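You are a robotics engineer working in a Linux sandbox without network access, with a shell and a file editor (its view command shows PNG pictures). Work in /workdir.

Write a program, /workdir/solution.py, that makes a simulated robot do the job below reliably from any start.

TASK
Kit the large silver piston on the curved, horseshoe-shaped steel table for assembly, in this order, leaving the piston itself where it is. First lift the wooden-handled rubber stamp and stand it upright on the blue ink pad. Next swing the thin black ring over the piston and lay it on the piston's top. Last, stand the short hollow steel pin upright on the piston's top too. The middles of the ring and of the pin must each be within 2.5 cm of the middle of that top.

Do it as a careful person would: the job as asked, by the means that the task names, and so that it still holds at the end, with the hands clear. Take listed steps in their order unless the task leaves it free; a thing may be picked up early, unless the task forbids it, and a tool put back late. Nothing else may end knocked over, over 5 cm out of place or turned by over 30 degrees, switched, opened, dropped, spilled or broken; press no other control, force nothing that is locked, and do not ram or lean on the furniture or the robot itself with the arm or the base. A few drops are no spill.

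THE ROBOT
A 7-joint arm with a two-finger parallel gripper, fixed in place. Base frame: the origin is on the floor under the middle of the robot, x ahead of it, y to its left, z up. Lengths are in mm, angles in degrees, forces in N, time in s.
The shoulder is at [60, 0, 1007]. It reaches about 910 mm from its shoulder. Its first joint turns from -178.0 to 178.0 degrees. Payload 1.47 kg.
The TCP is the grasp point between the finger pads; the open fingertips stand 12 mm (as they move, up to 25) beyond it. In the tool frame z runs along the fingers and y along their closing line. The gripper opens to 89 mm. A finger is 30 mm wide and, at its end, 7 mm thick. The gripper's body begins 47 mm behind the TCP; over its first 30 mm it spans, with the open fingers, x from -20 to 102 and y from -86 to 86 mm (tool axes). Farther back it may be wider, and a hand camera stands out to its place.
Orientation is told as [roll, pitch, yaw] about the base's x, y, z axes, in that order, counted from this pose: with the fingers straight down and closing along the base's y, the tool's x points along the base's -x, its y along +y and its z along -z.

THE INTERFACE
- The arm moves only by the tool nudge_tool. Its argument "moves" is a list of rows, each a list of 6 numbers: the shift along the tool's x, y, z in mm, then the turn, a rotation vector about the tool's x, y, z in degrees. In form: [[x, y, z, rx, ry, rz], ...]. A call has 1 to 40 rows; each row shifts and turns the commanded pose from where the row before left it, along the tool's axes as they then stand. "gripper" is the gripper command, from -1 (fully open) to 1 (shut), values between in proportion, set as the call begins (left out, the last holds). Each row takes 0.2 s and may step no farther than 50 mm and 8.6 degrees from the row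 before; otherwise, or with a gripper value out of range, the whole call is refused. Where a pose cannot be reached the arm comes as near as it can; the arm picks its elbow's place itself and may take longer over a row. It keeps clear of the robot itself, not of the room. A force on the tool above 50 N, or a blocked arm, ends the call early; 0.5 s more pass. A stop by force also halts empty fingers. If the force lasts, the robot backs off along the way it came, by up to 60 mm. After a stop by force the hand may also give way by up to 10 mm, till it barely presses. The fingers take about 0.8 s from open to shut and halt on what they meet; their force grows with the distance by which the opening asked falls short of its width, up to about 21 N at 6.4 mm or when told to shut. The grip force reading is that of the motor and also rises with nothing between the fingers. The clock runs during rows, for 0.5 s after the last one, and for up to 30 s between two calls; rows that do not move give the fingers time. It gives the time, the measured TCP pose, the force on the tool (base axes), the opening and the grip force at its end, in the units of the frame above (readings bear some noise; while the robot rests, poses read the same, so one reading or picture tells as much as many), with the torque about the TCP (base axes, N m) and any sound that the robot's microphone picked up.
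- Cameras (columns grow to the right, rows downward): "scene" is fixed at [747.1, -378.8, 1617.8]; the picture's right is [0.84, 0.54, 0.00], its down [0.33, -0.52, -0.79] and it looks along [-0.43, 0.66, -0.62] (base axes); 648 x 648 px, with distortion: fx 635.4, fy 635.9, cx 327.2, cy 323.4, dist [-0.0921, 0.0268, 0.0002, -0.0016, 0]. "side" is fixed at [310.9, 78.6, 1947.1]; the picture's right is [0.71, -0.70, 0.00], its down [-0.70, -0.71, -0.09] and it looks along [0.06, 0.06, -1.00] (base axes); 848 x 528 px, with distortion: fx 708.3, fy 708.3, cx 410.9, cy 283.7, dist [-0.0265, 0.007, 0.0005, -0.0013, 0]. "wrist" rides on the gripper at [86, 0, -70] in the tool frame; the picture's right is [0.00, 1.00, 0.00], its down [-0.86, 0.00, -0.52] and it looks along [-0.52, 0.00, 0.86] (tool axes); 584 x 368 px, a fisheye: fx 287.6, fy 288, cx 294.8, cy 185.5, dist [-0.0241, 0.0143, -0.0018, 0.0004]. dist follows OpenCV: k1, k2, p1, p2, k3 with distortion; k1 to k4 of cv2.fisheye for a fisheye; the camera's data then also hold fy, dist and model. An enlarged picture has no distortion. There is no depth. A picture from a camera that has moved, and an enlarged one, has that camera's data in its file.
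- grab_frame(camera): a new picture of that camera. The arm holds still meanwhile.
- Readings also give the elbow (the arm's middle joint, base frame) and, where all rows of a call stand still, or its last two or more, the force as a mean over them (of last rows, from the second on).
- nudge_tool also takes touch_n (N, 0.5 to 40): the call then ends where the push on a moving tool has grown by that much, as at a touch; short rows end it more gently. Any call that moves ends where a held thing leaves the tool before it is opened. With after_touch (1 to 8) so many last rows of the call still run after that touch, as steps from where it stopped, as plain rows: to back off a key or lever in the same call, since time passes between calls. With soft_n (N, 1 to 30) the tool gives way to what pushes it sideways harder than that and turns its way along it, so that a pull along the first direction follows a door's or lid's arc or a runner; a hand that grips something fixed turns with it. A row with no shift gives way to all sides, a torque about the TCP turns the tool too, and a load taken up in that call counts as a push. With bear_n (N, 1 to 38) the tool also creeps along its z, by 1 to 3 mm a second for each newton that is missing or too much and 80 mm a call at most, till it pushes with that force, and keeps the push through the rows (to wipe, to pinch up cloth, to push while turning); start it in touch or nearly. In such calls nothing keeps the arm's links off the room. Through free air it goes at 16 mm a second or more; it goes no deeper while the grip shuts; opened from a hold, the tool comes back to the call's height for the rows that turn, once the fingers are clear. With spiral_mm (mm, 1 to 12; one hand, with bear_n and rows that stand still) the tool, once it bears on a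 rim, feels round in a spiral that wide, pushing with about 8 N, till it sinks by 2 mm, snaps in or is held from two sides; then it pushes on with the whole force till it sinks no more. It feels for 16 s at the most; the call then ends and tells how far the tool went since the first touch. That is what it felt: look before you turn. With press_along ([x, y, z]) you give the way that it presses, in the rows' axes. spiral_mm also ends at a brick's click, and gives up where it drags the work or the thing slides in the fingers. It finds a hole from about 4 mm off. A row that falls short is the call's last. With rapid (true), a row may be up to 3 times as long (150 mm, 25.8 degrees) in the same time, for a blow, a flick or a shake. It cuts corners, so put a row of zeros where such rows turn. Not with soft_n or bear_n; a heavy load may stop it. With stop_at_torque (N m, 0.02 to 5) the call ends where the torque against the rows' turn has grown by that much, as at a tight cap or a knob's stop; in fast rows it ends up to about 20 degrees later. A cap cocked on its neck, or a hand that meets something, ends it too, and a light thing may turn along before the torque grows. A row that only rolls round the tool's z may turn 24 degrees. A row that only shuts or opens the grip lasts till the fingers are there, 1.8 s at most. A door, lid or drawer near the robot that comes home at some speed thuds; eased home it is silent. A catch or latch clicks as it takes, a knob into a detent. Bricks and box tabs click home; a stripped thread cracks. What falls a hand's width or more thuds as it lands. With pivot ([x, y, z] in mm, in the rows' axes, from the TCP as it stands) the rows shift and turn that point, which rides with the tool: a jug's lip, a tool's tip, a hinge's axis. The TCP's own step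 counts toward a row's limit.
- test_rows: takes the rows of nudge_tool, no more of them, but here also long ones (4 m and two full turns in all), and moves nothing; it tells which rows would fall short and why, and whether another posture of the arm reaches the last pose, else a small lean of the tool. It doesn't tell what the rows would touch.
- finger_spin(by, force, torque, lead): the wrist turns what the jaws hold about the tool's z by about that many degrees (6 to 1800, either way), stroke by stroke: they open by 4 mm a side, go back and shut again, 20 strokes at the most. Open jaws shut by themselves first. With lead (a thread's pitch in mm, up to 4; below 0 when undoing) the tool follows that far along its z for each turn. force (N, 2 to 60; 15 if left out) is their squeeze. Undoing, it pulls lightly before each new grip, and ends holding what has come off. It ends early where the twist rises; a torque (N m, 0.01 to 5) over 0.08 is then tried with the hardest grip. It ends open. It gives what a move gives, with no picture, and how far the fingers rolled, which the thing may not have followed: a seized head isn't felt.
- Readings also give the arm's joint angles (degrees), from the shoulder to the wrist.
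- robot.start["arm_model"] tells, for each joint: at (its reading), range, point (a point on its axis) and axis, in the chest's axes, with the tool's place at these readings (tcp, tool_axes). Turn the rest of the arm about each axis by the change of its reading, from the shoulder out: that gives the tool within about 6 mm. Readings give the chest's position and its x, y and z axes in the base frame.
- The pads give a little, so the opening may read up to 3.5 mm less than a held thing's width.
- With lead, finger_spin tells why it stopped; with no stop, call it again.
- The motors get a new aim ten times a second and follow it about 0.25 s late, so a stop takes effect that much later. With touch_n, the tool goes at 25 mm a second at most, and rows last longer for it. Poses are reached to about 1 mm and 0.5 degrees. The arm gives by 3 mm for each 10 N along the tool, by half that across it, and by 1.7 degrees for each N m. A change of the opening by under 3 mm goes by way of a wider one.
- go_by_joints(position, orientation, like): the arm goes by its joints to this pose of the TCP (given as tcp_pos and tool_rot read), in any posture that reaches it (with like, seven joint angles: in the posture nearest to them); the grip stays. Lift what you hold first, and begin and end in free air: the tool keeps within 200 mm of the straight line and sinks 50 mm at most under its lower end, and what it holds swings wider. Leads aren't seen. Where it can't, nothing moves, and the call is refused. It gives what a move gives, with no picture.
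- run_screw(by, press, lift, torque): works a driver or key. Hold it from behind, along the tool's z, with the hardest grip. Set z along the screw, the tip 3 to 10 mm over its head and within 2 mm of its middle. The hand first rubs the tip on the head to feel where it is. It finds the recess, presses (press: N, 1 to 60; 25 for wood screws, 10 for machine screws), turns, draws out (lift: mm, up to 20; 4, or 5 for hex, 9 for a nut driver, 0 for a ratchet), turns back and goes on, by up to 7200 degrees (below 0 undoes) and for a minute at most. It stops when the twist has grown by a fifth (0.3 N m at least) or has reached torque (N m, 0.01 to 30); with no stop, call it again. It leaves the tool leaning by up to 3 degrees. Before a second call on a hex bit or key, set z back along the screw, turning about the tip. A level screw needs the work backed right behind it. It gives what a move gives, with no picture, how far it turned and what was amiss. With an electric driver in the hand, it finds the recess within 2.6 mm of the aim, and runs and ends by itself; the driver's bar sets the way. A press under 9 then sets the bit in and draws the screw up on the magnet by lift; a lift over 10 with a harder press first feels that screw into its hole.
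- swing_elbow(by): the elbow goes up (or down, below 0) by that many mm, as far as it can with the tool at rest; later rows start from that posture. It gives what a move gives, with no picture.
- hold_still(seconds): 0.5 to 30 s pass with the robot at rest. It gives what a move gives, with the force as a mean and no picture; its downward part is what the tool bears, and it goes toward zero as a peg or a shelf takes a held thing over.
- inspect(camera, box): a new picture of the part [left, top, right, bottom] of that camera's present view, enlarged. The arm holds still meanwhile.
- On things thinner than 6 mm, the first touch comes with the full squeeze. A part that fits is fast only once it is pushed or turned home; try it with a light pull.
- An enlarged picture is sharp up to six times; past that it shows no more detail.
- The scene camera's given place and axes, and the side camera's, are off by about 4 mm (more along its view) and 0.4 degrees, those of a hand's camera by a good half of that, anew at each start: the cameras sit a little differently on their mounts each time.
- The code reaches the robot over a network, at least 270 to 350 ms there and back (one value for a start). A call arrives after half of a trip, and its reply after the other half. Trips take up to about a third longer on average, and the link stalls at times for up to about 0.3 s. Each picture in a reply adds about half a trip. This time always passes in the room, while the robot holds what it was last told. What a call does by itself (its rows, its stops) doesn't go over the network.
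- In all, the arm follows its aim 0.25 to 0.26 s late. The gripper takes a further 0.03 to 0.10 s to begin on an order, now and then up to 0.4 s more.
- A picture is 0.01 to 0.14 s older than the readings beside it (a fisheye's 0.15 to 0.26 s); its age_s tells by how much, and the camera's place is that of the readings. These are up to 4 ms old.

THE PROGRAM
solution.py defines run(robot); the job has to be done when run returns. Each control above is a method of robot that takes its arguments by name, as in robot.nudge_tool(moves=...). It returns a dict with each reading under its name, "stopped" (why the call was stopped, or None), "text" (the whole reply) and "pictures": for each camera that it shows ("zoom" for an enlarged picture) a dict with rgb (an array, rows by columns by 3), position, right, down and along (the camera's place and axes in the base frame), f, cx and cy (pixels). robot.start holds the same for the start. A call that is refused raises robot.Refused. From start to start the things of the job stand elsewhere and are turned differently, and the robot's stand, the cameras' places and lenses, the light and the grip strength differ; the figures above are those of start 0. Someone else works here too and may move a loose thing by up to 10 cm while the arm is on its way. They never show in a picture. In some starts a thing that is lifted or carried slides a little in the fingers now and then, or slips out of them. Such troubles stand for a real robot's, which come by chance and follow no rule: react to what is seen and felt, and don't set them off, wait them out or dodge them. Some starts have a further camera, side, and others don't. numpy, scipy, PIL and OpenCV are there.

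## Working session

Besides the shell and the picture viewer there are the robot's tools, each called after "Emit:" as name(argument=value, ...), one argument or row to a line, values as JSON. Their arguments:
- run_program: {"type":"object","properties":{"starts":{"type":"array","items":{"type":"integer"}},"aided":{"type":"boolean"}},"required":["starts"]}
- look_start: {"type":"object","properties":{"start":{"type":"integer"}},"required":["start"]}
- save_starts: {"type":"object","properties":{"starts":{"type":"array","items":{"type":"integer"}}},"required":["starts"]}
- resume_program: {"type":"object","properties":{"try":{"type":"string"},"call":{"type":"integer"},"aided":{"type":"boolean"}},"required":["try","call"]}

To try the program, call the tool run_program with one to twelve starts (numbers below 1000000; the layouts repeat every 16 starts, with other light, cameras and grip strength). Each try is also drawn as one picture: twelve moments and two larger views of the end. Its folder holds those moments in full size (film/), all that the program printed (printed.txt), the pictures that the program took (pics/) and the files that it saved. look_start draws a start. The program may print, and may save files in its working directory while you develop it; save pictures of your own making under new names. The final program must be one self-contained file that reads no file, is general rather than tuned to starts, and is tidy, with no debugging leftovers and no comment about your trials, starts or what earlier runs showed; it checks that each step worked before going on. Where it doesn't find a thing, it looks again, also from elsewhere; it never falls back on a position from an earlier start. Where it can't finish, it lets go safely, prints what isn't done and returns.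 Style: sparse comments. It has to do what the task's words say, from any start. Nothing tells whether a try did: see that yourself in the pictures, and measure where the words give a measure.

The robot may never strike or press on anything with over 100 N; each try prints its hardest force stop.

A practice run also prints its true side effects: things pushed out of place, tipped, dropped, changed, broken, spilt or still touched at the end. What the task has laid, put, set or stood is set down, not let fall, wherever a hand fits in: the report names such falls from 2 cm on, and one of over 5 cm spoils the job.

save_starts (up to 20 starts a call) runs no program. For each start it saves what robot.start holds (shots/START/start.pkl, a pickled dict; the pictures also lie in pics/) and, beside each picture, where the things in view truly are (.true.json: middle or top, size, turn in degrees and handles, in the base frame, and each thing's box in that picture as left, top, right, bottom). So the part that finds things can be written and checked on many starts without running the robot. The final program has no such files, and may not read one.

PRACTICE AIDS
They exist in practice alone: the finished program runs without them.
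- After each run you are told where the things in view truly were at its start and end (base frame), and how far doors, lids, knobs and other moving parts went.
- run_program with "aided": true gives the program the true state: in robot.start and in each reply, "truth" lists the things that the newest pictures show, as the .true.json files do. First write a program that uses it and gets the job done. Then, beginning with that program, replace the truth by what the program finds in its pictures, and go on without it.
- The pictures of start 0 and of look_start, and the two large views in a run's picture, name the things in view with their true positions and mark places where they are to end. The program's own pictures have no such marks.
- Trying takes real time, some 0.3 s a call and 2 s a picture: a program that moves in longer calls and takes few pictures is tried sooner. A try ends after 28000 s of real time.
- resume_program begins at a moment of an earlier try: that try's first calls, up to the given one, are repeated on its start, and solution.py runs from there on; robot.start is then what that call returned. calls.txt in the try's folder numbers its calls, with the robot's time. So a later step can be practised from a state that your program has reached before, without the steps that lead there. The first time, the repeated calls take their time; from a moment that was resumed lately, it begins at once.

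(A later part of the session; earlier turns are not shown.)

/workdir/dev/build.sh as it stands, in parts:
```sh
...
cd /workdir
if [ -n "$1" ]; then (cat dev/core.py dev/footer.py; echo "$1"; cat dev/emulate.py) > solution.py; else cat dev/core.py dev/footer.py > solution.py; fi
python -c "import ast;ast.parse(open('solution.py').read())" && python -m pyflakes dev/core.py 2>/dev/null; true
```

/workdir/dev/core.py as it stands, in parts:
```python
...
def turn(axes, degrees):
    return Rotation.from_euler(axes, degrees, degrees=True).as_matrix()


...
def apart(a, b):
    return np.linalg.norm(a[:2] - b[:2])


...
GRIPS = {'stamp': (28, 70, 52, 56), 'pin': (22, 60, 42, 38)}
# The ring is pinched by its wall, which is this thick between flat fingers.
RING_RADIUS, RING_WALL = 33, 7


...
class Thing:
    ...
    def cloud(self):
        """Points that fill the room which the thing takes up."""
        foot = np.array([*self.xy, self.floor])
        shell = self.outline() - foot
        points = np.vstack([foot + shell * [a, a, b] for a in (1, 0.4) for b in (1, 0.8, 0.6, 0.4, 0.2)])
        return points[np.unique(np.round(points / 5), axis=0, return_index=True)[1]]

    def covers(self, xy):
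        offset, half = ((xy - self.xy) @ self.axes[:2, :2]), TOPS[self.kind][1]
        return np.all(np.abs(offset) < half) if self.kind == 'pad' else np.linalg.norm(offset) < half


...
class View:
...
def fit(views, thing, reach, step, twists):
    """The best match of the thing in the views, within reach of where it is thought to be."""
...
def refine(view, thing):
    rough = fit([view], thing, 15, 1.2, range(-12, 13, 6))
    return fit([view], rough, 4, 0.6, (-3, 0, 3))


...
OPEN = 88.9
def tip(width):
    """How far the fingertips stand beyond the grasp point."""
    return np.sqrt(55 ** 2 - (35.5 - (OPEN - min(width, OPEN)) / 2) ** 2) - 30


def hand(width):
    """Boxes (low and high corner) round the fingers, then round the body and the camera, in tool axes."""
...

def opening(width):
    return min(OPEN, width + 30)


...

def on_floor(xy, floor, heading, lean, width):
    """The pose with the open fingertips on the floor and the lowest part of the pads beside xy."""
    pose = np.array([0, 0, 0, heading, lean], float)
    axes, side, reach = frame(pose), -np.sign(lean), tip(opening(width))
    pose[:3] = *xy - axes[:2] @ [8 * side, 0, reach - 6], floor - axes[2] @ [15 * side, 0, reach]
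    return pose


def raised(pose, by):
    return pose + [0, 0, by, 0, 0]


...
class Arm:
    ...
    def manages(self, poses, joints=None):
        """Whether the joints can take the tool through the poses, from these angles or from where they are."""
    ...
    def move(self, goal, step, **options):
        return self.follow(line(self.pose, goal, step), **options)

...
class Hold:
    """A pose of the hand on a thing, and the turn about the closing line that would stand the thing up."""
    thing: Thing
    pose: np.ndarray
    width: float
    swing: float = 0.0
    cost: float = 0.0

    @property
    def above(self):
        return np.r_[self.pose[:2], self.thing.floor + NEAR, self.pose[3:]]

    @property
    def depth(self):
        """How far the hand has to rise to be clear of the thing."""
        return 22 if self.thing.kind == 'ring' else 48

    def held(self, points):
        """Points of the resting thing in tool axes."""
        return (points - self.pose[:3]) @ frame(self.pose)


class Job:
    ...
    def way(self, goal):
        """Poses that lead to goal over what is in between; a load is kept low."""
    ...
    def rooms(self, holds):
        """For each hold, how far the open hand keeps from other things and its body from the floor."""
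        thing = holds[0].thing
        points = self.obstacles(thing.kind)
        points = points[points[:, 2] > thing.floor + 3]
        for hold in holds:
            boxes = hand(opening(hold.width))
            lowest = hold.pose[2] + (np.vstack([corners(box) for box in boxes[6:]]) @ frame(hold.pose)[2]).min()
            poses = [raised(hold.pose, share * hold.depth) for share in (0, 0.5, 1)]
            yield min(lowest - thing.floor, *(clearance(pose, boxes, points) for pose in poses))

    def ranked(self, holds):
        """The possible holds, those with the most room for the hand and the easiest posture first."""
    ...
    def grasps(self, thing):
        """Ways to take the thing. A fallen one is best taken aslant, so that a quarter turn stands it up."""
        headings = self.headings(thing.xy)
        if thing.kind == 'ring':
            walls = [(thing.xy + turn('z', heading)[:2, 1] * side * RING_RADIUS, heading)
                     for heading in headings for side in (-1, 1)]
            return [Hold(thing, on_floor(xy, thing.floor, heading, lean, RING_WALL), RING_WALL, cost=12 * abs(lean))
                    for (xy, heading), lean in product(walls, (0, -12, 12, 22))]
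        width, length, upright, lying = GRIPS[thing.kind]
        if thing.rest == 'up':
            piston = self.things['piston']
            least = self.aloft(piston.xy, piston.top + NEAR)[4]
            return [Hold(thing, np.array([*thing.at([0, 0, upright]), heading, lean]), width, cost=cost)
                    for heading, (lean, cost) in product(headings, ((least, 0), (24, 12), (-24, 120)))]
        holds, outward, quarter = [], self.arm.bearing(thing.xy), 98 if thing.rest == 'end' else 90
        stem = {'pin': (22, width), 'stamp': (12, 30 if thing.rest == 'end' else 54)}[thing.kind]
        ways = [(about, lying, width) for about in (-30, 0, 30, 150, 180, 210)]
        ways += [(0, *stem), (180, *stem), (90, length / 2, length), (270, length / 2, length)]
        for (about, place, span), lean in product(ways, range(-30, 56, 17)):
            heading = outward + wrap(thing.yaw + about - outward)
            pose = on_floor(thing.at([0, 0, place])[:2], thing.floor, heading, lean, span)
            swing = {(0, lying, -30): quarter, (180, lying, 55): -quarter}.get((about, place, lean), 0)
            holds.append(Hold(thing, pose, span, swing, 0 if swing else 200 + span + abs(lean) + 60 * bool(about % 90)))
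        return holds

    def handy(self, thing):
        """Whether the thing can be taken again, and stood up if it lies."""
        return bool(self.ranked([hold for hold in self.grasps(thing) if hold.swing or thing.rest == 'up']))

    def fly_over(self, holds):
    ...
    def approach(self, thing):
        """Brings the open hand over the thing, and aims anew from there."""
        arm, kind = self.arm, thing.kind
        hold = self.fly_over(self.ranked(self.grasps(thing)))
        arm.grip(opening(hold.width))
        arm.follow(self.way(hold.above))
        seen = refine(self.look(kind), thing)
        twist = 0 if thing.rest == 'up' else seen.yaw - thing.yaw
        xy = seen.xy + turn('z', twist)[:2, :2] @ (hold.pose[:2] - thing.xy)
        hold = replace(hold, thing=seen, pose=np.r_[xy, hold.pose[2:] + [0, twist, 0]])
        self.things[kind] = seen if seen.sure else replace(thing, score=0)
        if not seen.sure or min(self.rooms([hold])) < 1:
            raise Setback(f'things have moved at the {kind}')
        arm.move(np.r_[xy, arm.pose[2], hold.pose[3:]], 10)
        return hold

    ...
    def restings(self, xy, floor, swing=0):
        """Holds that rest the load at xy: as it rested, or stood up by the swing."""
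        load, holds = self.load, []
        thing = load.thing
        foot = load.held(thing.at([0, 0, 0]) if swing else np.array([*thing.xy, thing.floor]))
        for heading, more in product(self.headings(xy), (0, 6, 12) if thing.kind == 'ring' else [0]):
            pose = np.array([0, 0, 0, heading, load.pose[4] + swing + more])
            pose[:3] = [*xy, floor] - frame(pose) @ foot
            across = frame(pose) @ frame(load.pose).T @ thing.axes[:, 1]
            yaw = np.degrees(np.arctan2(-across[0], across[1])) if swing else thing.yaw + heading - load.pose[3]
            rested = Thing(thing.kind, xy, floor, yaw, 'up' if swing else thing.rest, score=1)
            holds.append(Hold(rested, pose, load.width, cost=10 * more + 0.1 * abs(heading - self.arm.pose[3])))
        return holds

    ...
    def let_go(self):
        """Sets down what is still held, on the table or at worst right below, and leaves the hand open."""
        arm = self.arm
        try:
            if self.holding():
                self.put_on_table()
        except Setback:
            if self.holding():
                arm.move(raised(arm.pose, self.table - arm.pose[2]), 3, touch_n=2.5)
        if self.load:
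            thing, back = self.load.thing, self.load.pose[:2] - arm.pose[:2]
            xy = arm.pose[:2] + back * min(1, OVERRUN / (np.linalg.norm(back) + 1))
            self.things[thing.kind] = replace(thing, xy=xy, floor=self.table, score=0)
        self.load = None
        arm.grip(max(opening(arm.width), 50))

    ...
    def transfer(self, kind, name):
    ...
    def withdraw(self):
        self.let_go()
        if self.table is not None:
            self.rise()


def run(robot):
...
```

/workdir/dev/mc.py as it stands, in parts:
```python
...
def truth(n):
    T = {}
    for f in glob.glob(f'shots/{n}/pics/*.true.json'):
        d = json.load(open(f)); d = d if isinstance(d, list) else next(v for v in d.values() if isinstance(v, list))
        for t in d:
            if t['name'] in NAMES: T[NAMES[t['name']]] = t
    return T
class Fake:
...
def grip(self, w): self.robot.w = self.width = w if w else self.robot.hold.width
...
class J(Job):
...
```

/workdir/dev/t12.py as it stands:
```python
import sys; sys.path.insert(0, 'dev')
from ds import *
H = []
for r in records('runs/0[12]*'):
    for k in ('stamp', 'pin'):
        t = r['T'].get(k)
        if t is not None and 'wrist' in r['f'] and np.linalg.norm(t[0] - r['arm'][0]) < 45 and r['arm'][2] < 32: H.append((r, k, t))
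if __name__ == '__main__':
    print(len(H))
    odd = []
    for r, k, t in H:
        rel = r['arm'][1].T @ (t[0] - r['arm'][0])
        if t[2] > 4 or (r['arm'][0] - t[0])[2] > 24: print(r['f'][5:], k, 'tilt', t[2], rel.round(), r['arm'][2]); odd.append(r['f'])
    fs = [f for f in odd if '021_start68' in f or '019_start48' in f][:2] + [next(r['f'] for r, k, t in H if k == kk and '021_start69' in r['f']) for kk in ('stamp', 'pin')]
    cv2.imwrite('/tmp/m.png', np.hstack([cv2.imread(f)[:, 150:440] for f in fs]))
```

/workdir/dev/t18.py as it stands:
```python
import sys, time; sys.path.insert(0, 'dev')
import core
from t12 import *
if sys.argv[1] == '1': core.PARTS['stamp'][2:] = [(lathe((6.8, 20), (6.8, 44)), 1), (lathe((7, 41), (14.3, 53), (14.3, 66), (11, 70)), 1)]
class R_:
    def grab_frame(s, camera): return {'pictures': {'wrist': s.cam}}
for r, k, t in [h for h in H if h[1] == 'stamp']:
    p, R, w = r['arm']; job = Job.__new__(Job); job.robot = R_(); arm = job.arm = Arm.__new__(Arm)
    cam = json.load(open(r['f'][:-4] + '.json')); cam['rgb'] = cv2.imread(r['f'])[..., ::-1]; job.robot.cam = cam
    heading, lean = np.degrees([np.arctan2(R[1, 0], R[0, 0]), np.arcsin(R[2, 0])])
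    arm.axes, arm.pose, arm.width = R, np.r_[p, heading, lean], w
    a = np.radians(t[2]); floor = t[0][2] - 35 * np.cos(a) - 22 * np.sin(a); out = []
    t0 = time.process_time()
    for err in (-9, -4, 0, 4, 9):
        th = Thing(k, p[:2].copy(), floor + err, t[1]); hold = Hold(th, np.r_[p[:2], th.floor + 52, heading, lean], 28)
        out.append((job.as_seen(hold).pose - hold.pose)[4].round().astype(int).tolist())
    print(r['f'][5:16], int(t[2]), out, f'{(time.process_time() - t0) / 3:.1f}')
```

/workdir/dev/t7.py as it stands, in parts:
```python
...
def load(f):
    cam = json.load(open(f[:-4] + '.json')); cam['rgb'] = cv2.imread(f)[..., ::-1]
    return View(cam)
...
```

View /workdir/runs/029_start112/film.png

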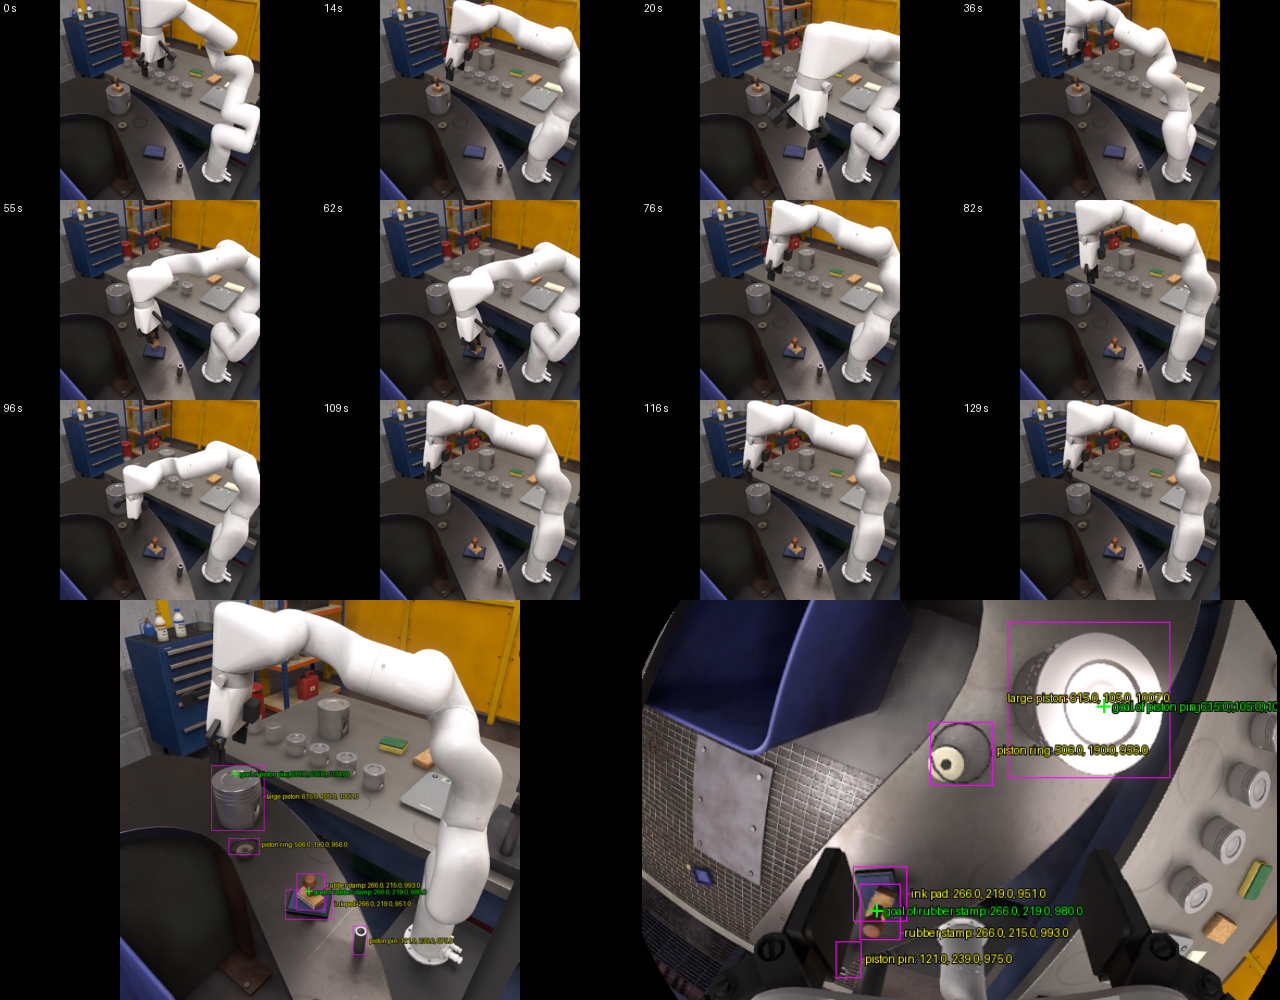

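```bash
cd /workdir; grep -n "ring" dev/core_v2.py | sed -n 1,40p | cut -c1-190; echo; grep -n "def grasps" -A 14 dev/core_v3.py | cut -c1-170; echo; grep -h "TRUE piston ring" runs/0[12]*/out.txt | awk '{print $10}' | sort -n | uniq -c | tr '\n' ';'; echo; grep -c "ring" /dev/null; grep -B3 "put_on(piston) Setback" runs/0[12]*/out.txt | grep "TRUE piston ring" | cut -c1-150
```

```text
1:"""Kits the large piston: the stamp onto the ink pad, then the ring and the pin onto the piston's top."""
9:STEPS = (('stamp', 'pad'), ('ring', 'piston'), ('pin', 'piston'))
48:    'ring': [(lathe((36.5, 2)), 1), (lathe((33, 2)), 0)],
54:TINT = {'pad': 'blue', 'ring': 'dark', 'pin': 'light', 'stamp': 'wood'}
59:    'ring': {'up': (np.eye(3), 2, 2, 0)},
66:SURE = {'piston': 0.4, 'pad': 0.45, 'ring': 0.5, 'bolt': 0.5, 'pin': 0.52, 'stamp': 0.58}
70:GRIPS = {'stamp': (28, 70, 54, 56), 'ring': (75, 4, 2, 2), 'pin': (22, 60, 50, 38)}
211:    away = cv2.distanceTransform(((colour if thing.kind == 'ring' else image) == 0).astype(np.uint8), cv2.DIST_L2, 3)
250:def black_all_round(view, ring):
251:    """Tells the ring from the chamfer of the piston's recess, which is as wide but only dark in parts."""
252:    points = ring.at(lathe(*[(r, 2) for r in range(28, 44)])).reshape(16, -1, 3)
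324:        outward = self.bearing(reply['tcp_pos'])
329:    def bearing(self, xy):
345:        outward, goal = self.bearing(pose), frame(pose)
429:        if self.load and self.load.thing.kind != 'ring':
463:        bearing, piston = self.arm.bearing, self.things.get('piston')
464:        aside = piston and not slack and abs(wrap(bearing(xy) - bearing(piston.xy))) > 100
486:        in_recess = thing.kind == 'ring' and thing.floor > self.table + 100 and 'pin' not in self.done
497:            across = turn('z', self.arm.bearing(last.xy))[:2, 1] * (45 + 15 * (self.setbacks % 3))
548:            pose = np.array([*shoulder[:2] + share * (xy - shoulder[:2]), z, self.arm.bearing(xy), min(12 + more, 24)])
565:        return 15 if not self.load or self.load.thing.kind == 'ring' else 25
568:        """A straight way; but a load meets or leaves the piston on the ring's side, well over the table, and unturning."""
623:        return self.arm.bearing(xy) + np.arange(-140, 141, 10)
631:        if thing.kind == 'ring':
639:        holds, outward = [], self.arm.bearing(thing.xy)
649:        """Brings the open hand over the thing, and aims anew from there."""
669:        low = kind == 'ring' or thing.rest != 'up'
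676:        # Squeezed hard, the ring would spring away if it slipped.
677:        arm.grip(hold.width - 3 if kind == 'ring' else 0)
687:        return -(1.8 if hold.thing.kind == 'ring' else 6) < self.arm.width - hold.width < 5
690:        return self.load and self.arm.width > (self.load.width - 1.8 if self.load.thing.kind == 'ring' else 4)
701:        for heading, more in product(self.headings(xy), range(0, 16, 3) if thing.kind == 'ring' else [0]):
787:                # In the recess the ring is too low to be gripped again.
788:                if self.in_place(thing, name) and (kind in self.set_down or kind == 'ring'):
802:        for kind in ('ring', 'pin', 'pad'):

679:    def grasps(self, thing):
680-        """Ways to take the thing. A fallen one is best taken aslant, so that a quarter turn of the hand stands it up."""
681-        width, length, upright, lying = GRIPS[thing.kind]
682-        headings = self.headings(thing.xy)
683-        if thing.kind == 'ring':
684-            # Across the whole ring or, where there is no room for that, by its wall.
685-            return [Hold(thing, on_floor(thing.xy + turn('z', heading)[:2, 1] * aside, thing.floor, heading, 0, span), span,
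686-                         cost=4 * abs(aside)) for heading, (aside, span) in product(headings, ((0, width), (-33, 6), (33, 6)))]
687-        if thing.rest == 'up':
688-            piston = self.things['piston']
689-            least = self.aloft(piston.xy, piston.top + NEAR)[4]
690-            return [Hold(thing, np.array([*thing.at([0, 0, upright]), heading, lean]), width, cost=cost)
691-                    for heading, (lean, cost) in product(headings, ((least, 0), (24, 12), (-24, 120)))]
692-        holds, outward = [], self.arm.bearing(thing.xy)
693-        stem = {'pin': (22, width), 'stamp': (12, 30 if thing.rest == 'end' else 54)}[thing.kind]

    272 0;     65 1;     15 2;      5 3;     19 4;      7 5;      8 6;      1 10;      1 16;      1 112;      1 131;      1 156;      3 160;      3 166;      2 168;      1 170;      1 174;      2 175;      3 176;      1 178;      2 179;     12 180;
0
runs/013_start16/out.txt-          TRUE piston ring [388.0, 195.0, 957.0] yaw -147.0 tilt 10 rel [-171.4, 80.0, -150.1]
runs/013_start16/out.txt-          TRUE piston ring [459.0, 156.0, 957.0] yaw -126.0 tilt 16 rel [3.9, -14.5, -86.0]
runs/013_start21/out.txt-          TRUE piston ring [434.0, 166.0, 947.0] yaw -78.0 tilt 0 rel [-12.0, 2.9, -32.0]
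runs/013_start23/out.txt-          TRUE piston ring [436.0, 173.0, 947.0] yaw -102.0 tilt 0 rel [-7.1, 3.0, -75.5]
runs/015_start33/out.txt-          TRUE piston ring [460.0, 107.0, 947.0] yaw 43.0 tilt 0 rel [-23.1, 0.1, -135.1]
runs/016_start34/out.txt-          TRUE piston ring [448.0, 140.0, 981.0] yaw 160.0 tilt 131 rel [-164.6, 28.2, -121.5]
runs/016_start36/out.txt-          TRUE piston ring [668.0, 105.0, 1071.0] yaw 65.0 tilt 4 rel [-28.1, -5.9, -37.1]
runs/016_start37/out.txt-          TRUE piston ring [547.0, 121.0, 948.0] yaw -97.0 tilt 1 rel [-5.3, -12.1, -122.4]
runs/016_start38/out.txt-          TRUE piston ring [316.0, 282.0, 947.0] yaw 89.0 tilt 180 rel [-269.6, 172.8, -152.1]
runs/016_start39/out.txt-          TRUE piston ring [583.0, 121.0, 1072.0] yaw -129.0 tilt 0 rel [-33.4, 13.7, -30.7]
runs/016_start41/out.txt-          TRUE piston ring [526.0, 170.0, 956.0] yaw 65.0 tilt 166 rel [-107.4, 53.8, -145.7]
runs/018_start46/out.txt-          TRUE piston ring [124.0, -364.0, 962.0] yaw -31.0 tilt 0 rel [-32.2, -11.7, -23.2]
runs/018_start46/out.txt-          TRUE piston ring [156.0, -356.0, 960.0] yaw -79.0 tilt 0 rel [19.4, 27.1, -23.1]
runs/018_start46/out.txt-          TRUE piston ring [153.0, -370.0, 962.0] yaw -125.0 tilt 0 rel [32.3, 9.2, -23.5]
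runs/018_start46/out.txt-          TRUE piston ring [152.0, -381.0, 961.0] yaw -170.0 tilt 0 rel [-29.8, 15.2, -23.3]
runs/018_start46/out.txt-          TRUE piston ring [151.0, -383.0, 963.0] yaw -84.0 tilt 1 rel [19.4, 26.9, -22.1]
runs/018_start46/out.txt-          TRUE piston ring [147.0, -373.0, 962.0] yaw -115.0 tilt 1 rel [33.2, 8.1, -22.6]
runs/018_start46/out.txt-          TRUE piston ring [146.0, -383.0, 962.0] yaw -160.0 tilt 1 rel [-29.8, 15.8, -22.0]
runs/018_start46/out.txt-          TRUE piston ring [177.0, -369.0, 963.0] yaw -70.0 tilt 0 rel [18.4, 29.3, -22.6]
runs/018_start46/out.txt-          TRUE piston ring [150.0, -386.0, 962.0] yaw -121.0 tilt 0 rel [33.0, 7.5, -22.6]
runs/018_start46/out.txt-          TRUE piston ring [148.0, -380.0, 961.0] yaw -167.0 tilt 1 rel [-29.4, 16.0, -22.3]
runs/018_start46/out.txt-          TRUE piston ring [179.0, -365.0, 961.0] yaw -77.0 tilt 0 rel [17.7, 28.1, -22.8]
runs/018_start47/out.txt-          TRUE piston ring [490.0, 78.0, 954.0] yaw 84.0 tilt 4 rel [-41.8, -92.2, -156.6]
runs/019_start46/out.txt-          TRUE piston ring [115.0, -371.0, 947.0] yaw -40.0 tilt 0 rel [-31.8, 5.6, -41.9]
runs/019_start46/out.txt-          TRUE piston ring [100.0, -591.0, 1072.0] yaw 22.0 tilt 0 rel [-32.9, -3.3, -44.6]
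runs/019_start46/out.txt-          TRUE piston ring [97.0, -615.0, 1071.0] yaw 21.0 tilt 6 rel [-29.8, -24.8, -44.2]
runs/019_start61/out.txt-          TRUE piston ring [422.0, 195.0, 947.0] yaw -7.0 tilt 0 rel [47.1, -14.2, -94.9]
runs/020_start63/out.txt-          TRUE piston ring [252.0, 161.0, 954.0] yaw 116.0 tilt 168 rel [-381.1, 28.7, -161.0]
runs/021_start69/out.txt-          TRUE piston ring [455.0, 143.0, 947.0] yaw -83.0 tilt 0 rel [-8.3, -30.1, -41.0]
runs/029_start112/out.txt-          TRUE piston ring [513.0, 186.0, 966.0] yaw 104.0 tilt 170 rel [10.3, 40.4, -139.9]
```

```bash
cd /workdir; cat > /tmp/x.py <<'E'
import sys; sys.path.insert(0, 'dev')
from ds import *
def v(f):
    cam = json.load(open(f[:-4] + '.json')); cam['rgb'] = cv2.imread(f)[..., ::-1]; return View(cam)
for n in ('094_wrist', '095_zoom', '100_wrist', '119_wrist', '137_wrist', '155_wrist', '053_wrist', '077_wrist'):
    w = v(f'runs/028_start114/pics/{n}.png')
    xy = np.array([528., 170]) if n[:3] > '080' else np.array([460., 142]) if n[:3] == '053' else None
    if xy is None:
        xy = fit([w], Thing('ring', np.array([500., 130]), 945), 80, 2, [0]).xy
    print(n, [(dz, r.xy.round().tolist(), round(r.score, 2)) for dz in (0, 5, 9, 14) for r in [refine(w, Thing('ring', xy, 945 + dz))]])
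E
python /tmp/x.py; sed -n 1,200p dev/mc.py | cut -c1-170
```

```text
094_wrist [(0, [526.0, 174.0], 0.61), (5, [527.0, 174.0], 0.62), (9, [528.0, 174.0], 0.61), (14, [527.0, 172.0], 0.58)]
095_zoom [(0, [526.0, 172.0], 0.76), (5, [526.0, 173.0], 0.74), (9, [527.0, 173.0], 0.72), (14, [529.0, 173.0], 0.68)]
100_wrist [(0, [527.0, 168.0], 0.43), (5, [525.0, 170.0], 0.45), (9, [524.0, 170.0], 0.47), (14, [523.0, 169.0], 0.47)]
119_wrist [(0, [527.0, 168.0], 0.43), (5, [532.0, 171.0], 0.44), (9, [524.0, 170.0], 0.46), (14, [523.0, 171.0], 0.47)]
137_wrist [(0, [527.0, 169.0], 0.42), (5, [525.0, 170.0], 0.45), (9, [526.0, 170.0], 0.45), (14, [523.0, 171.0], 0.46)]
155_wrist [(0, [527.0, 168.0], 0.44), (5, [525.0, 170.0], 0.46), (9, [524.0, 170.0], 0.46), (14, [523.0, 170.0], 0.47)]
053_wrist [(0, [460.0, 144.0], 0.72), (5, [461.0, 146.0], 0.77), (9, [462.0, 147.0], 0.62), (14, [463.0, 150.0], 0.5)]
077_wrist [(0, [494.0, 134.0], 0.82), (5, [495.0, 132.0], 0.84), (9, [495.0, 130.0], 0.68), (14, [495.0, 126.0], 0.54)]
import sys, pickle, json, glob, time, numpy as np
sys.path.insert(0, 'dev')
import core
from core import *
Job.as_seen = lambda self, hold: hold
NAMES = {'rubber stamp': 'stamp', 'ink pad': 'pad', 'piston ring': 'ring', 'large piston': 'piston', 'piston pin': 'pin'}
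def truth(n):
    T = {}
    for f in glob.glob(f'shots/{n}/pics/*.true.json'):
        d = json.load(open(f)); d = d if isinstance(d, list) else next(v for v in d.values() if isinstance(v, list))
        for t in d:
            if t['name'] in NAMES: T[NAMES[t['name']]] = t
    return T
class Fake:
    class Refused(Exception): pass
    def __init__(s, st): s.start = st; s.a = Arm(s); s.minj2 = 0; s.w = 89
    def reply(s, stopped=None):
        _, _, p, R = s.a.chain(s.a.joints); s.minj2 = min(s.minj2, s.a.joints[1])
        r = dict(tcp_pos=p, tool_rot=Rotation.from_matrix(R @ DOWN).as_euler('xyz', degrees=True), grip_width=s.w, stopped=stopped); r['joint angles'] = s.a.joints
        return r
    def go_by_joints(s, position, orientation, like): s.a.joints = np.array(like); return s.reply()
core.refine = lambda view, thing: replace(thing, score=1)
def follow(self, poses, **o):
    f = self.robot; touch = o.get('touch_n') == 2.5
    if touch: poses = [raised(poses[-1], 13)]
    lo, hi = self.model['range'].T
    for p in poses:
        for _ in range(4): j, e = f.a.towards(f.a.joints, p); f.a.joints = np.clip(j, np.r_[lo[:3], 22, lo[4:]], hi)
        f.minj2 = min(f.minj2, f.a.joints[1])
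    self.note(f.reply())
    if np.linalg.norm(self.pose[:3] - poses[-1][:3]) > 12: raise Setback('short')
    return touch
Arm.follow = follow
def grip(self, w): self.robot.w = self.width = w if w else self.robot.hold.width
Arm.grip = grip
class J(Job):
    def look(s, skip=None): return None
    def grips(s, hold): return True
    def approach(s, thing):
        h = s.robot.hold = Job.approach(s, thing); s.log.append(f'G{h.pose[4]:.0f}/{h.swing}/{h.width}'); return h
    def find(s, kind): s.overlook(s.things[kind].xy); return s.things[kind]
    def let_go(s):
        s.log.append('!' + __import__('traceback').extract_tb(sys.exc_info()[2])[-3].name + ':' + str(sys.exc_info()[1])[:16]); Job.let_go(s)
LINE = np.array([(700, 100), (615,100),(480,125),(380,160),(280,220),(180,290),(100,350)], float)
if __name__ == '__main__':
  rng = np.random.default_rng(int(sys.argv[1])); picks = []; bad = 0
  for it in range(int(sys.argv[2])):
    n = rng.integers(16); st = pickle.load(open(f'shots/{n}/start.pkl', 'rb')); T = truth(n)
    if len(T) < 5: continue
    f = Fake(st); job = J(f); job.table = 945.; job.log = []
    th = {k: Thing(k, np.array(t['centre'][:2], float), 945., t['yaw'], score=1) for k, t in T.items()}
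    R = turn('z', 0 if th['piston'].xy[0] > 300 else -90)[:2, :2]
    th['bolt'] = Thing('bolt', th['piston'].xy + R @ [-127, 95], 945.)
    job.places = [th[k].xy for k in ('ring', 'pin', 'pad')]
    kind = rng.choice(sys.argv[3].split(','))
    th['stamp'] = Thing('stamp', th['pad'].xy, 958., th['pad'].yaw, score=1)
    if kind == 'pin': th['ring'] = Thing('ring', th['piston'].xy, 1068., score=1)
    a, b = th['piston'].xy, th[{'stamp': 'pad'}.get(kind, kind)].xy if kind != 'pin' else th['pin'].xy
    while True:
        xy = a + (b - a) * rng.uniform(0, 1.1) + rng.normal(0, 35, 2)
        t = Thing(kind, xy, 945., rng.uniform(-180, 180), rng.choice(list(RESTS[kind])), score=1)
        if kind == 'ring' and rng.random() < 0.5: t.xy = a + turn('z', rng.normal(0, 40))[:2, :2] @ ((b - a) / apart(a, b)) * rng.uniform(101, 130)
        if rng.random() < float(sys.argv[4]):
            t.floor = 1068.; t.xy = a + turn('z', rng.uniform(0, 360))[:2, 0] * rng.uniform(19, 40); break
        others = np.vstack([o.cloud() for k, o in th.items() if k != kind])
        from scipy.spatial import cKDTree
        if apart(t.xy, a) > 75 and cKDTree(others[:, :2]).query(t.outline()[:, :2])[0].min() > 3 and apart(t.xy, th['pad'].xy) > 45: break
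    th[kind] = t; job.things = th; t0 = time.process_time()
    try: job.transfer(kind, dict(STEPS)[kind]); ok = True
    except Stuck as e: ok = False
    picks.append(sum(l[0] == 'G' for l in job.log))
    if not ok or f.minj2 < -43.5 or any(l[0] == '!' for l in job.log) or picks[-1] > 3:
        bad += not ok
        print(n, ok, kind, t.rest, (R.T @ t.xy).round(), round(t.yaw + (0 if R[0,0] > .5 else 90)), 'd', round(apart(t.xy, a)), 'j2', round(f.minj2), ' '.join(l for i, l 
  print('n', len(picks), 'bad', bad, np.bincount(picks))
```

```bash
cd /workdir; python - <<'E'
s = open('dev/core.py').read()
def rep(a, b):
    global s
    assert s.count(a) == 1, a
    s = s.replace(a, b)
rep("""# The ring is pinched by its wall, which is this thick between flat fingers.
RING_RADIUS, RING_WALL = 33, 7
""", """# Grips on the ring, by its wall or across it: the distance from its middle, the width, the opening and the cost.
RING_GRIPS = ((33, 7, 37, 0), (-33, 7, 37, 0), (33, 7, 21, 100), (-33, 7, 21, 100), (0, 72, 88, 300))
""")
rep("""def opening(width):
    return min(OPEN, width + 30)
""", """def loose(width):
    return min(OPEN, width + 30)
""")
rep("""def on_floor(xy, floor, heading, lean, width):""", """def on_floor(xy, floor, heading, lean, opening):""")
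rep("""tip(opening(width))
""", """tip(opening)
""")
rep("""    width: float
    swing: float = 0.0
""", """    width: float
    opening: float
    swing: float = 0.0
""")
rep("""hand(opening(hold.width))""", """hand(hold.opening)""")
rep("""            walls = [(thing.xy + turn('z', heading)[:2, 1] * side * RING_RADIUS, heading)
                     for heading in headings for side in (-1, 1)]
            return [Hold(thing, on_floor(xy, thing.floor, heading, lean, RING_WALL), RING_WALL, cost=12 * abs(lean))
                    for (xy, heading), lean in product(walls, (0, -12, 12, 22))]
""", """            return [Hold(thing, on_floor(thing.xy + turn('z', heading)[:2, 1] * aside, thing.floor, heading, lean, opening),
                         width, opening, cost=cost + 12 * abs(lean))
                    for heading, lean, (aside, width, opening, cost) in product(headings, (0, -12, 12, 22), RING_GRIPS)]
""")
rep("""heading, lean]), width, cost=cost)""", """heading, lean]), width, loose(width), cost=cost)""")
rep("""thing.floor, heading, lean, span)
""", """thing.floor, heading, lean, loose(span))
""")
rep("""            holds.append(Hold(thing, pose, span, swing, 0 if swing else 200 + span + abs(lean) + 60 * bool(about % 90)))
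""", """            cost = 0 if swing else 200 + span + abs(lean) + 60 * bool(about % 90)
            holds.append(Hold(thing, pose, span, loose(span), swing, cost))
""")
rep("""        arm.grip(opening(hold.width))
        arm.follow""", """        arm.grip(hold.opening)
        arm.follow""")
rep("""        self.things[kind] = seen if seen.sure else replace(thing, score=0)
        if not seen.sure or min(self.rooms([hold])) < 1:
""", """        # A thing that leans on another matches less well, but in the same place as before.
        there = seen.sure or (seen.score > 0.3 and apart(seen.xy, thing.xy) < 7)
        self.things[kind] = seen if there else replace(thing, score=0)
        if not there or min(self.rooms([hold])) < 1:
""")
rep("""            holds.append(Hold(rested, pose, load.width, cost=10 * more + 0.1 * abs(heading - self.arm.pose[3])))
""", """            cost = 10 * more + 0.1 * abs(heading - self.arm.pose[3])
            holds.append(Hold(rested, pose, load.width, loose(load.width), cost=cost))
""")
rep("""        arm.grip(opening(hold.width))
        arm.move(raised(arm.pose, hold.depth), 10)""", """        arm.grip(hold.opening)
        arm.move(raised(arm.pose, hold.depth), 10)""")
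rep("""max(opening(arm.width), 50)""", """max(loose(arm.width), 50)""")
open('dev/core.py', 'w').write(s)
E
grep -n "opening\|loose(" dev/core.py | cut -c1-150; sed -i 's/heading, lean\], 28)/heading, lean], 28, 58)/' dev/t18.py
cat > dev/mc2.py <<'E'
import sys; sys.path.insert(0, 'dev')
from mc import *
from collections import Counter
rng = np.random.default_rng(int(sys.argv[1])); C = Counter()
for it in range(int(sys.argv[2])):
    n = rng.integers(16); st = pickle.load(open(f'shots/{n}/start.pkl', 'rb')); T = truth(n)
    if len(T) < 5: continue
    f = Fake(st); job = J(f); job.table = 945.; job.log = []
    th = {k: Thing(k, np.array(t['centre'][:2], float), 945., t['yaw'], score=1) for k, t in T.items()}
    R = turn('z', 0 if th['piston'].xy[0] > 300 else -90)[:2, :2]
    th['bolt'] = Thing('bolt', th['piston'].xy + R @ [-132, 98], 945.)
    job.places = [th[k].xy for k in ('ring', 'pin', 'pad')]
    th['stamp'] = Thing('stamp', th['pad'].xy, 958., th['pad'].yaw, score=1)
    on = sys.argv[3]
    while True:
        d = rng.uniform(-1, 1, 2) * {'bolt': 58, 'pad': 85, 'piston': 125}[on]; xy = th[on].xy + d
        if on == 'bolt' and np.linalg.norm(d) < 58: break
        if on == 'pad' and not th['pad'].covers(xy) and 36 < np.linalg.norm(th['stamp'].cloud()[:, :2] - xy, axis=1).min() < 55: break
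        if on == 'piston' and 99 < np.linalg.norm(d) < 115 and (R.T @ d)[0] < 40 and abs((R.T @ d)[1]) < 100: break
    th['ring'] = Thing('ring', xy, 945., score=1); job.things = th; t0 = time.process_time(); used = []
    ap = job.approach
    def approach(thing):
        h = ap(thing); used.append((h.opening, int(h.pose[4]))); return h
    job.approach = approach
    try: job.transfer('ring', 'piston'); ok = True
    except Stuck as e: ok = False
    C[(ok, used[0][0] if used else None)] += 1
    if not ok or len(used) > 1 or any(l[0] == '!' for l in job.log): print(n, ok, (R.T @ d).round(), used[:3], job.log[:3], f'{time.process_time() - t0:.0f}s', flush=True)
print(on, C)
E
(timeout 550 python dev/mc2.py 1 50 bolt > /tmp/a0 2>&1 & (timeout 250 python dev/mc2.py 2 25 pad; timeout 280 python dev/mc2.py 2 25 piston) > /tmp/a1 2>&1; wait); cat /tmp/a0 /tmp/a1 | cut -c1-200
```

```text
82:# Grips on the ring, by its wall or across it: the distance from its middle, the width, the opening and the cost.
301:def loose(width):
314:def on_floor(xy, floor, heading, lean, opening):
317:    axes, side, reach = frame(pose), -np.sign(lean), tip(opening)
456:    opening: float
676:            boxes = hand(hold.opening)
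710:            return [Hold(thing, on_floor(thing.xy + turn('z', heading)[:2, 1] * aside, thing.floor, heading, lean, opening),
711:                         width, opening, cost=cost + 12 * abs(lean))
712:                    for heading, lean, (aside, width, opening, cost) in product(headings, (0, -12, 12, 22), RING_GRIPS)]
717:            return [Hold(thing, np.array([*thing.at([0, 0, upright]), heading, lean]), width, loose(width), cost=cost)
725:            pose = on_floor(thing.at([0, 0, place])[:2], thing.floor, heading, lean, loose(span))
728:            holds.append(Hold(thing, pose, span, loose(span), swing, cost))
750:        arm.grip(hold.opening)
805:            holds.append(Hold(rested, pose, load.width, loose(load.width), cost=cost))
841:        arm.grip(hold.opening)
893:        arm.grip(max(loose(arm.width), 50))
bolt Counter({(True, 37): 40, (True, 21): 8, (True, 88): 2})
pad Counter({(True, 37): 23, (True, 21): 2})
4 True [-15.  98.] [(37, 0), (37, 0)] ['G0/0.0/7', '!transfer:there is no way ', 'G0/0.0/7'] 104s
9 True [ 26. -97.] [(37, 0), (37, 0)] ['G0/0.0/7', '!transfer:there is no way ', 'G0/0.0/7'] 76s
```

```bash
cd /workdir; cat > dev/mc3.py <<'E'
import sys, cProfile, pstats; sys.path.insert(0, 'dev')
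from mc import *
n, d = 9, np.array([26., -97])
st = pickle.load(open(f'shots/{n}/start.pkl', 'rb')); T = truth(n)
f = Fake(st); job = J(f); job.table = 945.; job.log = []
th = {k: Thing(k, np.array(t['centre'][:2], float), 945., t['yaw'], score=1) for k, t in T.items()}
th['bolt'] = Thing('bolt', th['piston'].xy + [-132, 98], 945.)
job.places = [th[k].xy for k in ('ring', 'pin', 'pad')]
th['stamp'] = Thing('stamp', th['pad'].xy, 958., th['pad'].yaw, score=1)
th['ring'] = Thing('ring', th['piston'].xy + d, 945., score=1); job.things = th
c = Job.carry
def carry(self, holds, h):
    if isinstance(holds, list):
        print('at', self.arm.pose.round(), self.arm.joints.round(), len(holds), [x.pose.round().tolist() for x in holds[:2]])
        w = self.way(raised(holds[0].pose, h)); print(np.round(w[:8]), [self.arm.manages(w[:i]) for i in range(1, len(w), 2)])
    return c(self, holds, h)
Job.carry = carry
cProfile.run("job.transfer('ring', 'piston')", '/tmp/p'); print(job.log)
pstats.Stats('/tmp/p').sort_stats('cumtime').print_stats(14)
E
timeout 500 python dev/mc3.py 2>&1 | cut -c1-170 | grep -v "^$"
```

```text
at [680. -23. 983. -19.   0.] [-2. 30. -0. 73. -0. 77. 17.] 45 [[659.0, 73.0, 1091.0, -10.0, 0.0], [654.0, 74.0, 1091.0, -20.0, 0.0]]
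[[ 680.  -23. 1008.  -19.    0.]
 [ 680.  -23. 1032.  -19.    0.]
 [ 680.  -23. 1057.  -19.    0.]
 [ 680.  -23. 1082.  -19.    0.]
 [ 680.  -23. 1106.  -19.    0.]
 [ 677.   -7. 1106.  -18.    0.]
 [ 673.    9. 1106.  -16.    0.]
 [ 670.   25. 1109.  -15.    0.]] [True, True, False, False, False, False]
at [663. -51. 983. -32.   0.] [-5. 27. -0. 79. -0. 75. 27.] 45 [[644.0, 80.0, 1091.0, -40.0, 0.0], [648.0, 76.0, 1091.0, -30.0, 0.0]]
[[ 663.  -51. 1010.  -32.    0.]
 [ 663.  -51. 1037.  -32.    0.]
 [ 663.  -51. 1064.  -32.    0.]
 [ 660.  -35. 1106.  -33.    0.]
 [ 658.  -18. 1106.  -34.    0.]
 [ 656.   -2. 1107.  -35.    0.]
 [ 653.   14. 1106.  -36.    0.]
 [ 651.   31. 1110.  -37.    0.]] [True, True, True, True, True, True]
['G0/0.0/7', '!put_on:there is no way ', 'G0/0.0/7']
Tue Dec 22 08:58:03 2026    /tmp/p
         40630068 function calls (40629936 primitive calls) in 83.310 seconds
   Ordered by: cumulative time
   List reduced from 293 to 14 due to restriction <14>
   ncalls  tottime  percall  cumtime  percall filename:lineno(function)
        1    0.000    0.000   83.311   83.311 {built-in method builtins.exec}
        1    0.000    0.000   83.311   83.311 <string>:1(<module>)
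        1    0.000    0.000   83.311   83.311 /workdir/dev/core.py:899(transfer)
        3    0.000    0.000   79.070   26.357 /workdir/dev/mc3.py:12(carry)
        3    0.001    0.000   78.998   26.333 /workdir/dev/core.py:691(carry)
       76    0.149    0.002   78.865    1.038 /workdir/dev/core.py:681(ranked)
        1    0.000    0.000   78.237   78.237 /workdir/dev/mc.py:42(let_go)
        1    0.000    0.000   78.236   78.236 /workdir/dev/core.py:879(let_go)
        1    0.004    0.004   78.235   78.235 /workdir/dev/core.py:864(put_on_table)
       57    0.001    0.000   76.422    1.341 /workdir/dev/core.py:875(<genexpr>)
       56    0.010    0.000   73.183    1.307 /workdir/dev/core.py:731(handy)
    35286    0.357    0.000   51.614    0.001 /workdir/dev/core.py:670(rooms)
   110057   29.320    0.000   50.409    0.000 /workdir/dev/core.py:331(clearance)
   140832    0.068    0.000   48.929    0.000 /workdir/dev/core.py:679(<genexpr>)
```

```bash
cd /workdir; python - <<'E'
s = open('dev/core.py').read()
def rep(a, b):
    global s
    assert s.count(a) == 1, a
    s = s.replace(a, b)
rep("""        \"\"\"Whether the thing can be taken again, and stood up if it lies.\"\"\"
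        return bool(self.ranked([hold for hold in self.grasps(thing) if hold.swing or thing.rest == 'up']))
""", """        \"\"\"Whether the thing can easily be taken again, and stood up if it lies.\"\"\"
        return bool(self.ranked([hold for hold in self.grasps(thing) if hold.cost < 100]))
""")
rep("""            return [Hold(thing, on_floor(thing.xy + turn('z', heading)[:2, 1] * aside, thing.floor, heading, lean, opening),
                         width, opening, cost=cost + 12 * abs(lean))
                    for heading, lean, (aside, width, opening, cost) in product(headings, (0, -12, 12, 22), RING_GRIPS)]
""", """            return list(self.ring_grasps(thing, headings))
""")
rep("""    def grasps(self, thing):
""", """    def ring_grasps(self, ring, headings):
        for heading, lean, (aside, width, opening, cost) in product(headings, (0, -12, 12, 22), RING_GRIPS):
            pose = on_floor(ring.xy + turn('z', heading)[:2, 1] * aside, ring.floor, heading, lean, opening)
            yield Hold(ring, pose, width, opening, cost=cost + 12 * abs(lean))

    def grasps(self, thing):
""")
open('dev/core.py', 'w').write(s)
E
awk 'length > 120 {print NR": "length": "$0}' dev/core.py
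cat > dev/resume.py <<'E'

import pickle as _pk
def _custom(robot):
    st = _pk.loads(bytes.fromhex(_MODEL))
    last = robot.hold_still(seconds=0.5)
    robot.start = {**st, **{k: v for k, v in last.items() if k != 'pictures'}, 'pictures': {c: robot.grab_frame(camera=c)['pictures'][c] for c in ('scene', 'wrist')}}
    job = Job(robot); job.table = _TABLE
    job.things = {k: Thing(k, np.array(v[:2], float), _TABLE + v[2], v[3], score=v[4]) for k, v in _THINGS.items()}
    job.places = [np.array(p, float) for p in _PLACES]; job.done = set(_DONE); job.set_down = set(_DONE); job.setbacks = 1
    try:
        for kind, name in _STEPS: job.transfer(kind, name); job.done.add(kind)
    except Stuck as e: print('STUCK', e)
    job.withdraw()
E
cat > dev/mkres.sh <<'E'
#!/bin/bash
# mkres.sh LAYOUT "config"
cd /workdir
M=$(python -c "
import pickle; s = pickle.load(open('shots/$1/start.pkl','rb')); print(pickle.dumps({k: s[k] for k in ('arm_model', 'chest axes', 'chest position')}).hex())")
(cat dev/core.py dev/footer.py; echo "_MODEL='$M'; $2"; cat dev/resume.py) > solution.py
E
chmod +x dev/mkres.sh
dev/mkres.sh 0 "_TABLE=944; _THINGS=dict(piston=(617,104,0,0,1), pad=(266,219,0,29,1), stamp=(266,215,13,176,1), pin=(121,239,0,0,1), bolt=(483,203,0,0,1), ring=(480,140,0,0,0)); _PLACES=[(447,122),(121,239),(266,219)]; _DONE=['stamp']; _STEPS=[('ring','piston')]"
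```

```text
(no output)
```

Emit:
resume_program(
  try="029_start112",
  call=49,
  aided=true,
)

```text
start 112: the program ran to its end; ended at 148 s after 28 calls; force stops 0; side effects: none; picture: runs/030_start112/film.png
truly, at the start (base frame, mm): rubber stamp middle [615.0, 105.0, 1103.0], turned 0.0 degrees; ink pad middle [266.0, 219.0, 951.0], turned 29.0 degrees; piston ring middle [447.0, 122.0, 947.0], turned -75.0 degrees; large piston middle [615.0, 105.0, 1007.0], turned 25.0 degrees; piston pin middle [121.0, 239.0, 975.0], turned -107.0 degrees
truly, at the end (base frame, mm): rubber stamp middle [265.0, 215.0, 993.0], turned 176.0 degrees; ink pad middle [266.0, 219.0, 951.0], turned 29.0 degrees; piston ring middle [614.0, 104.0, 1071.0], turned -92.0 degrees; large piston middle [615.0, 105.0, 1007.0], turned 25.0 degrees; piston pin middle [121.0, 239.0, 975.0], turned -107.0 degrees
cpu 3
```

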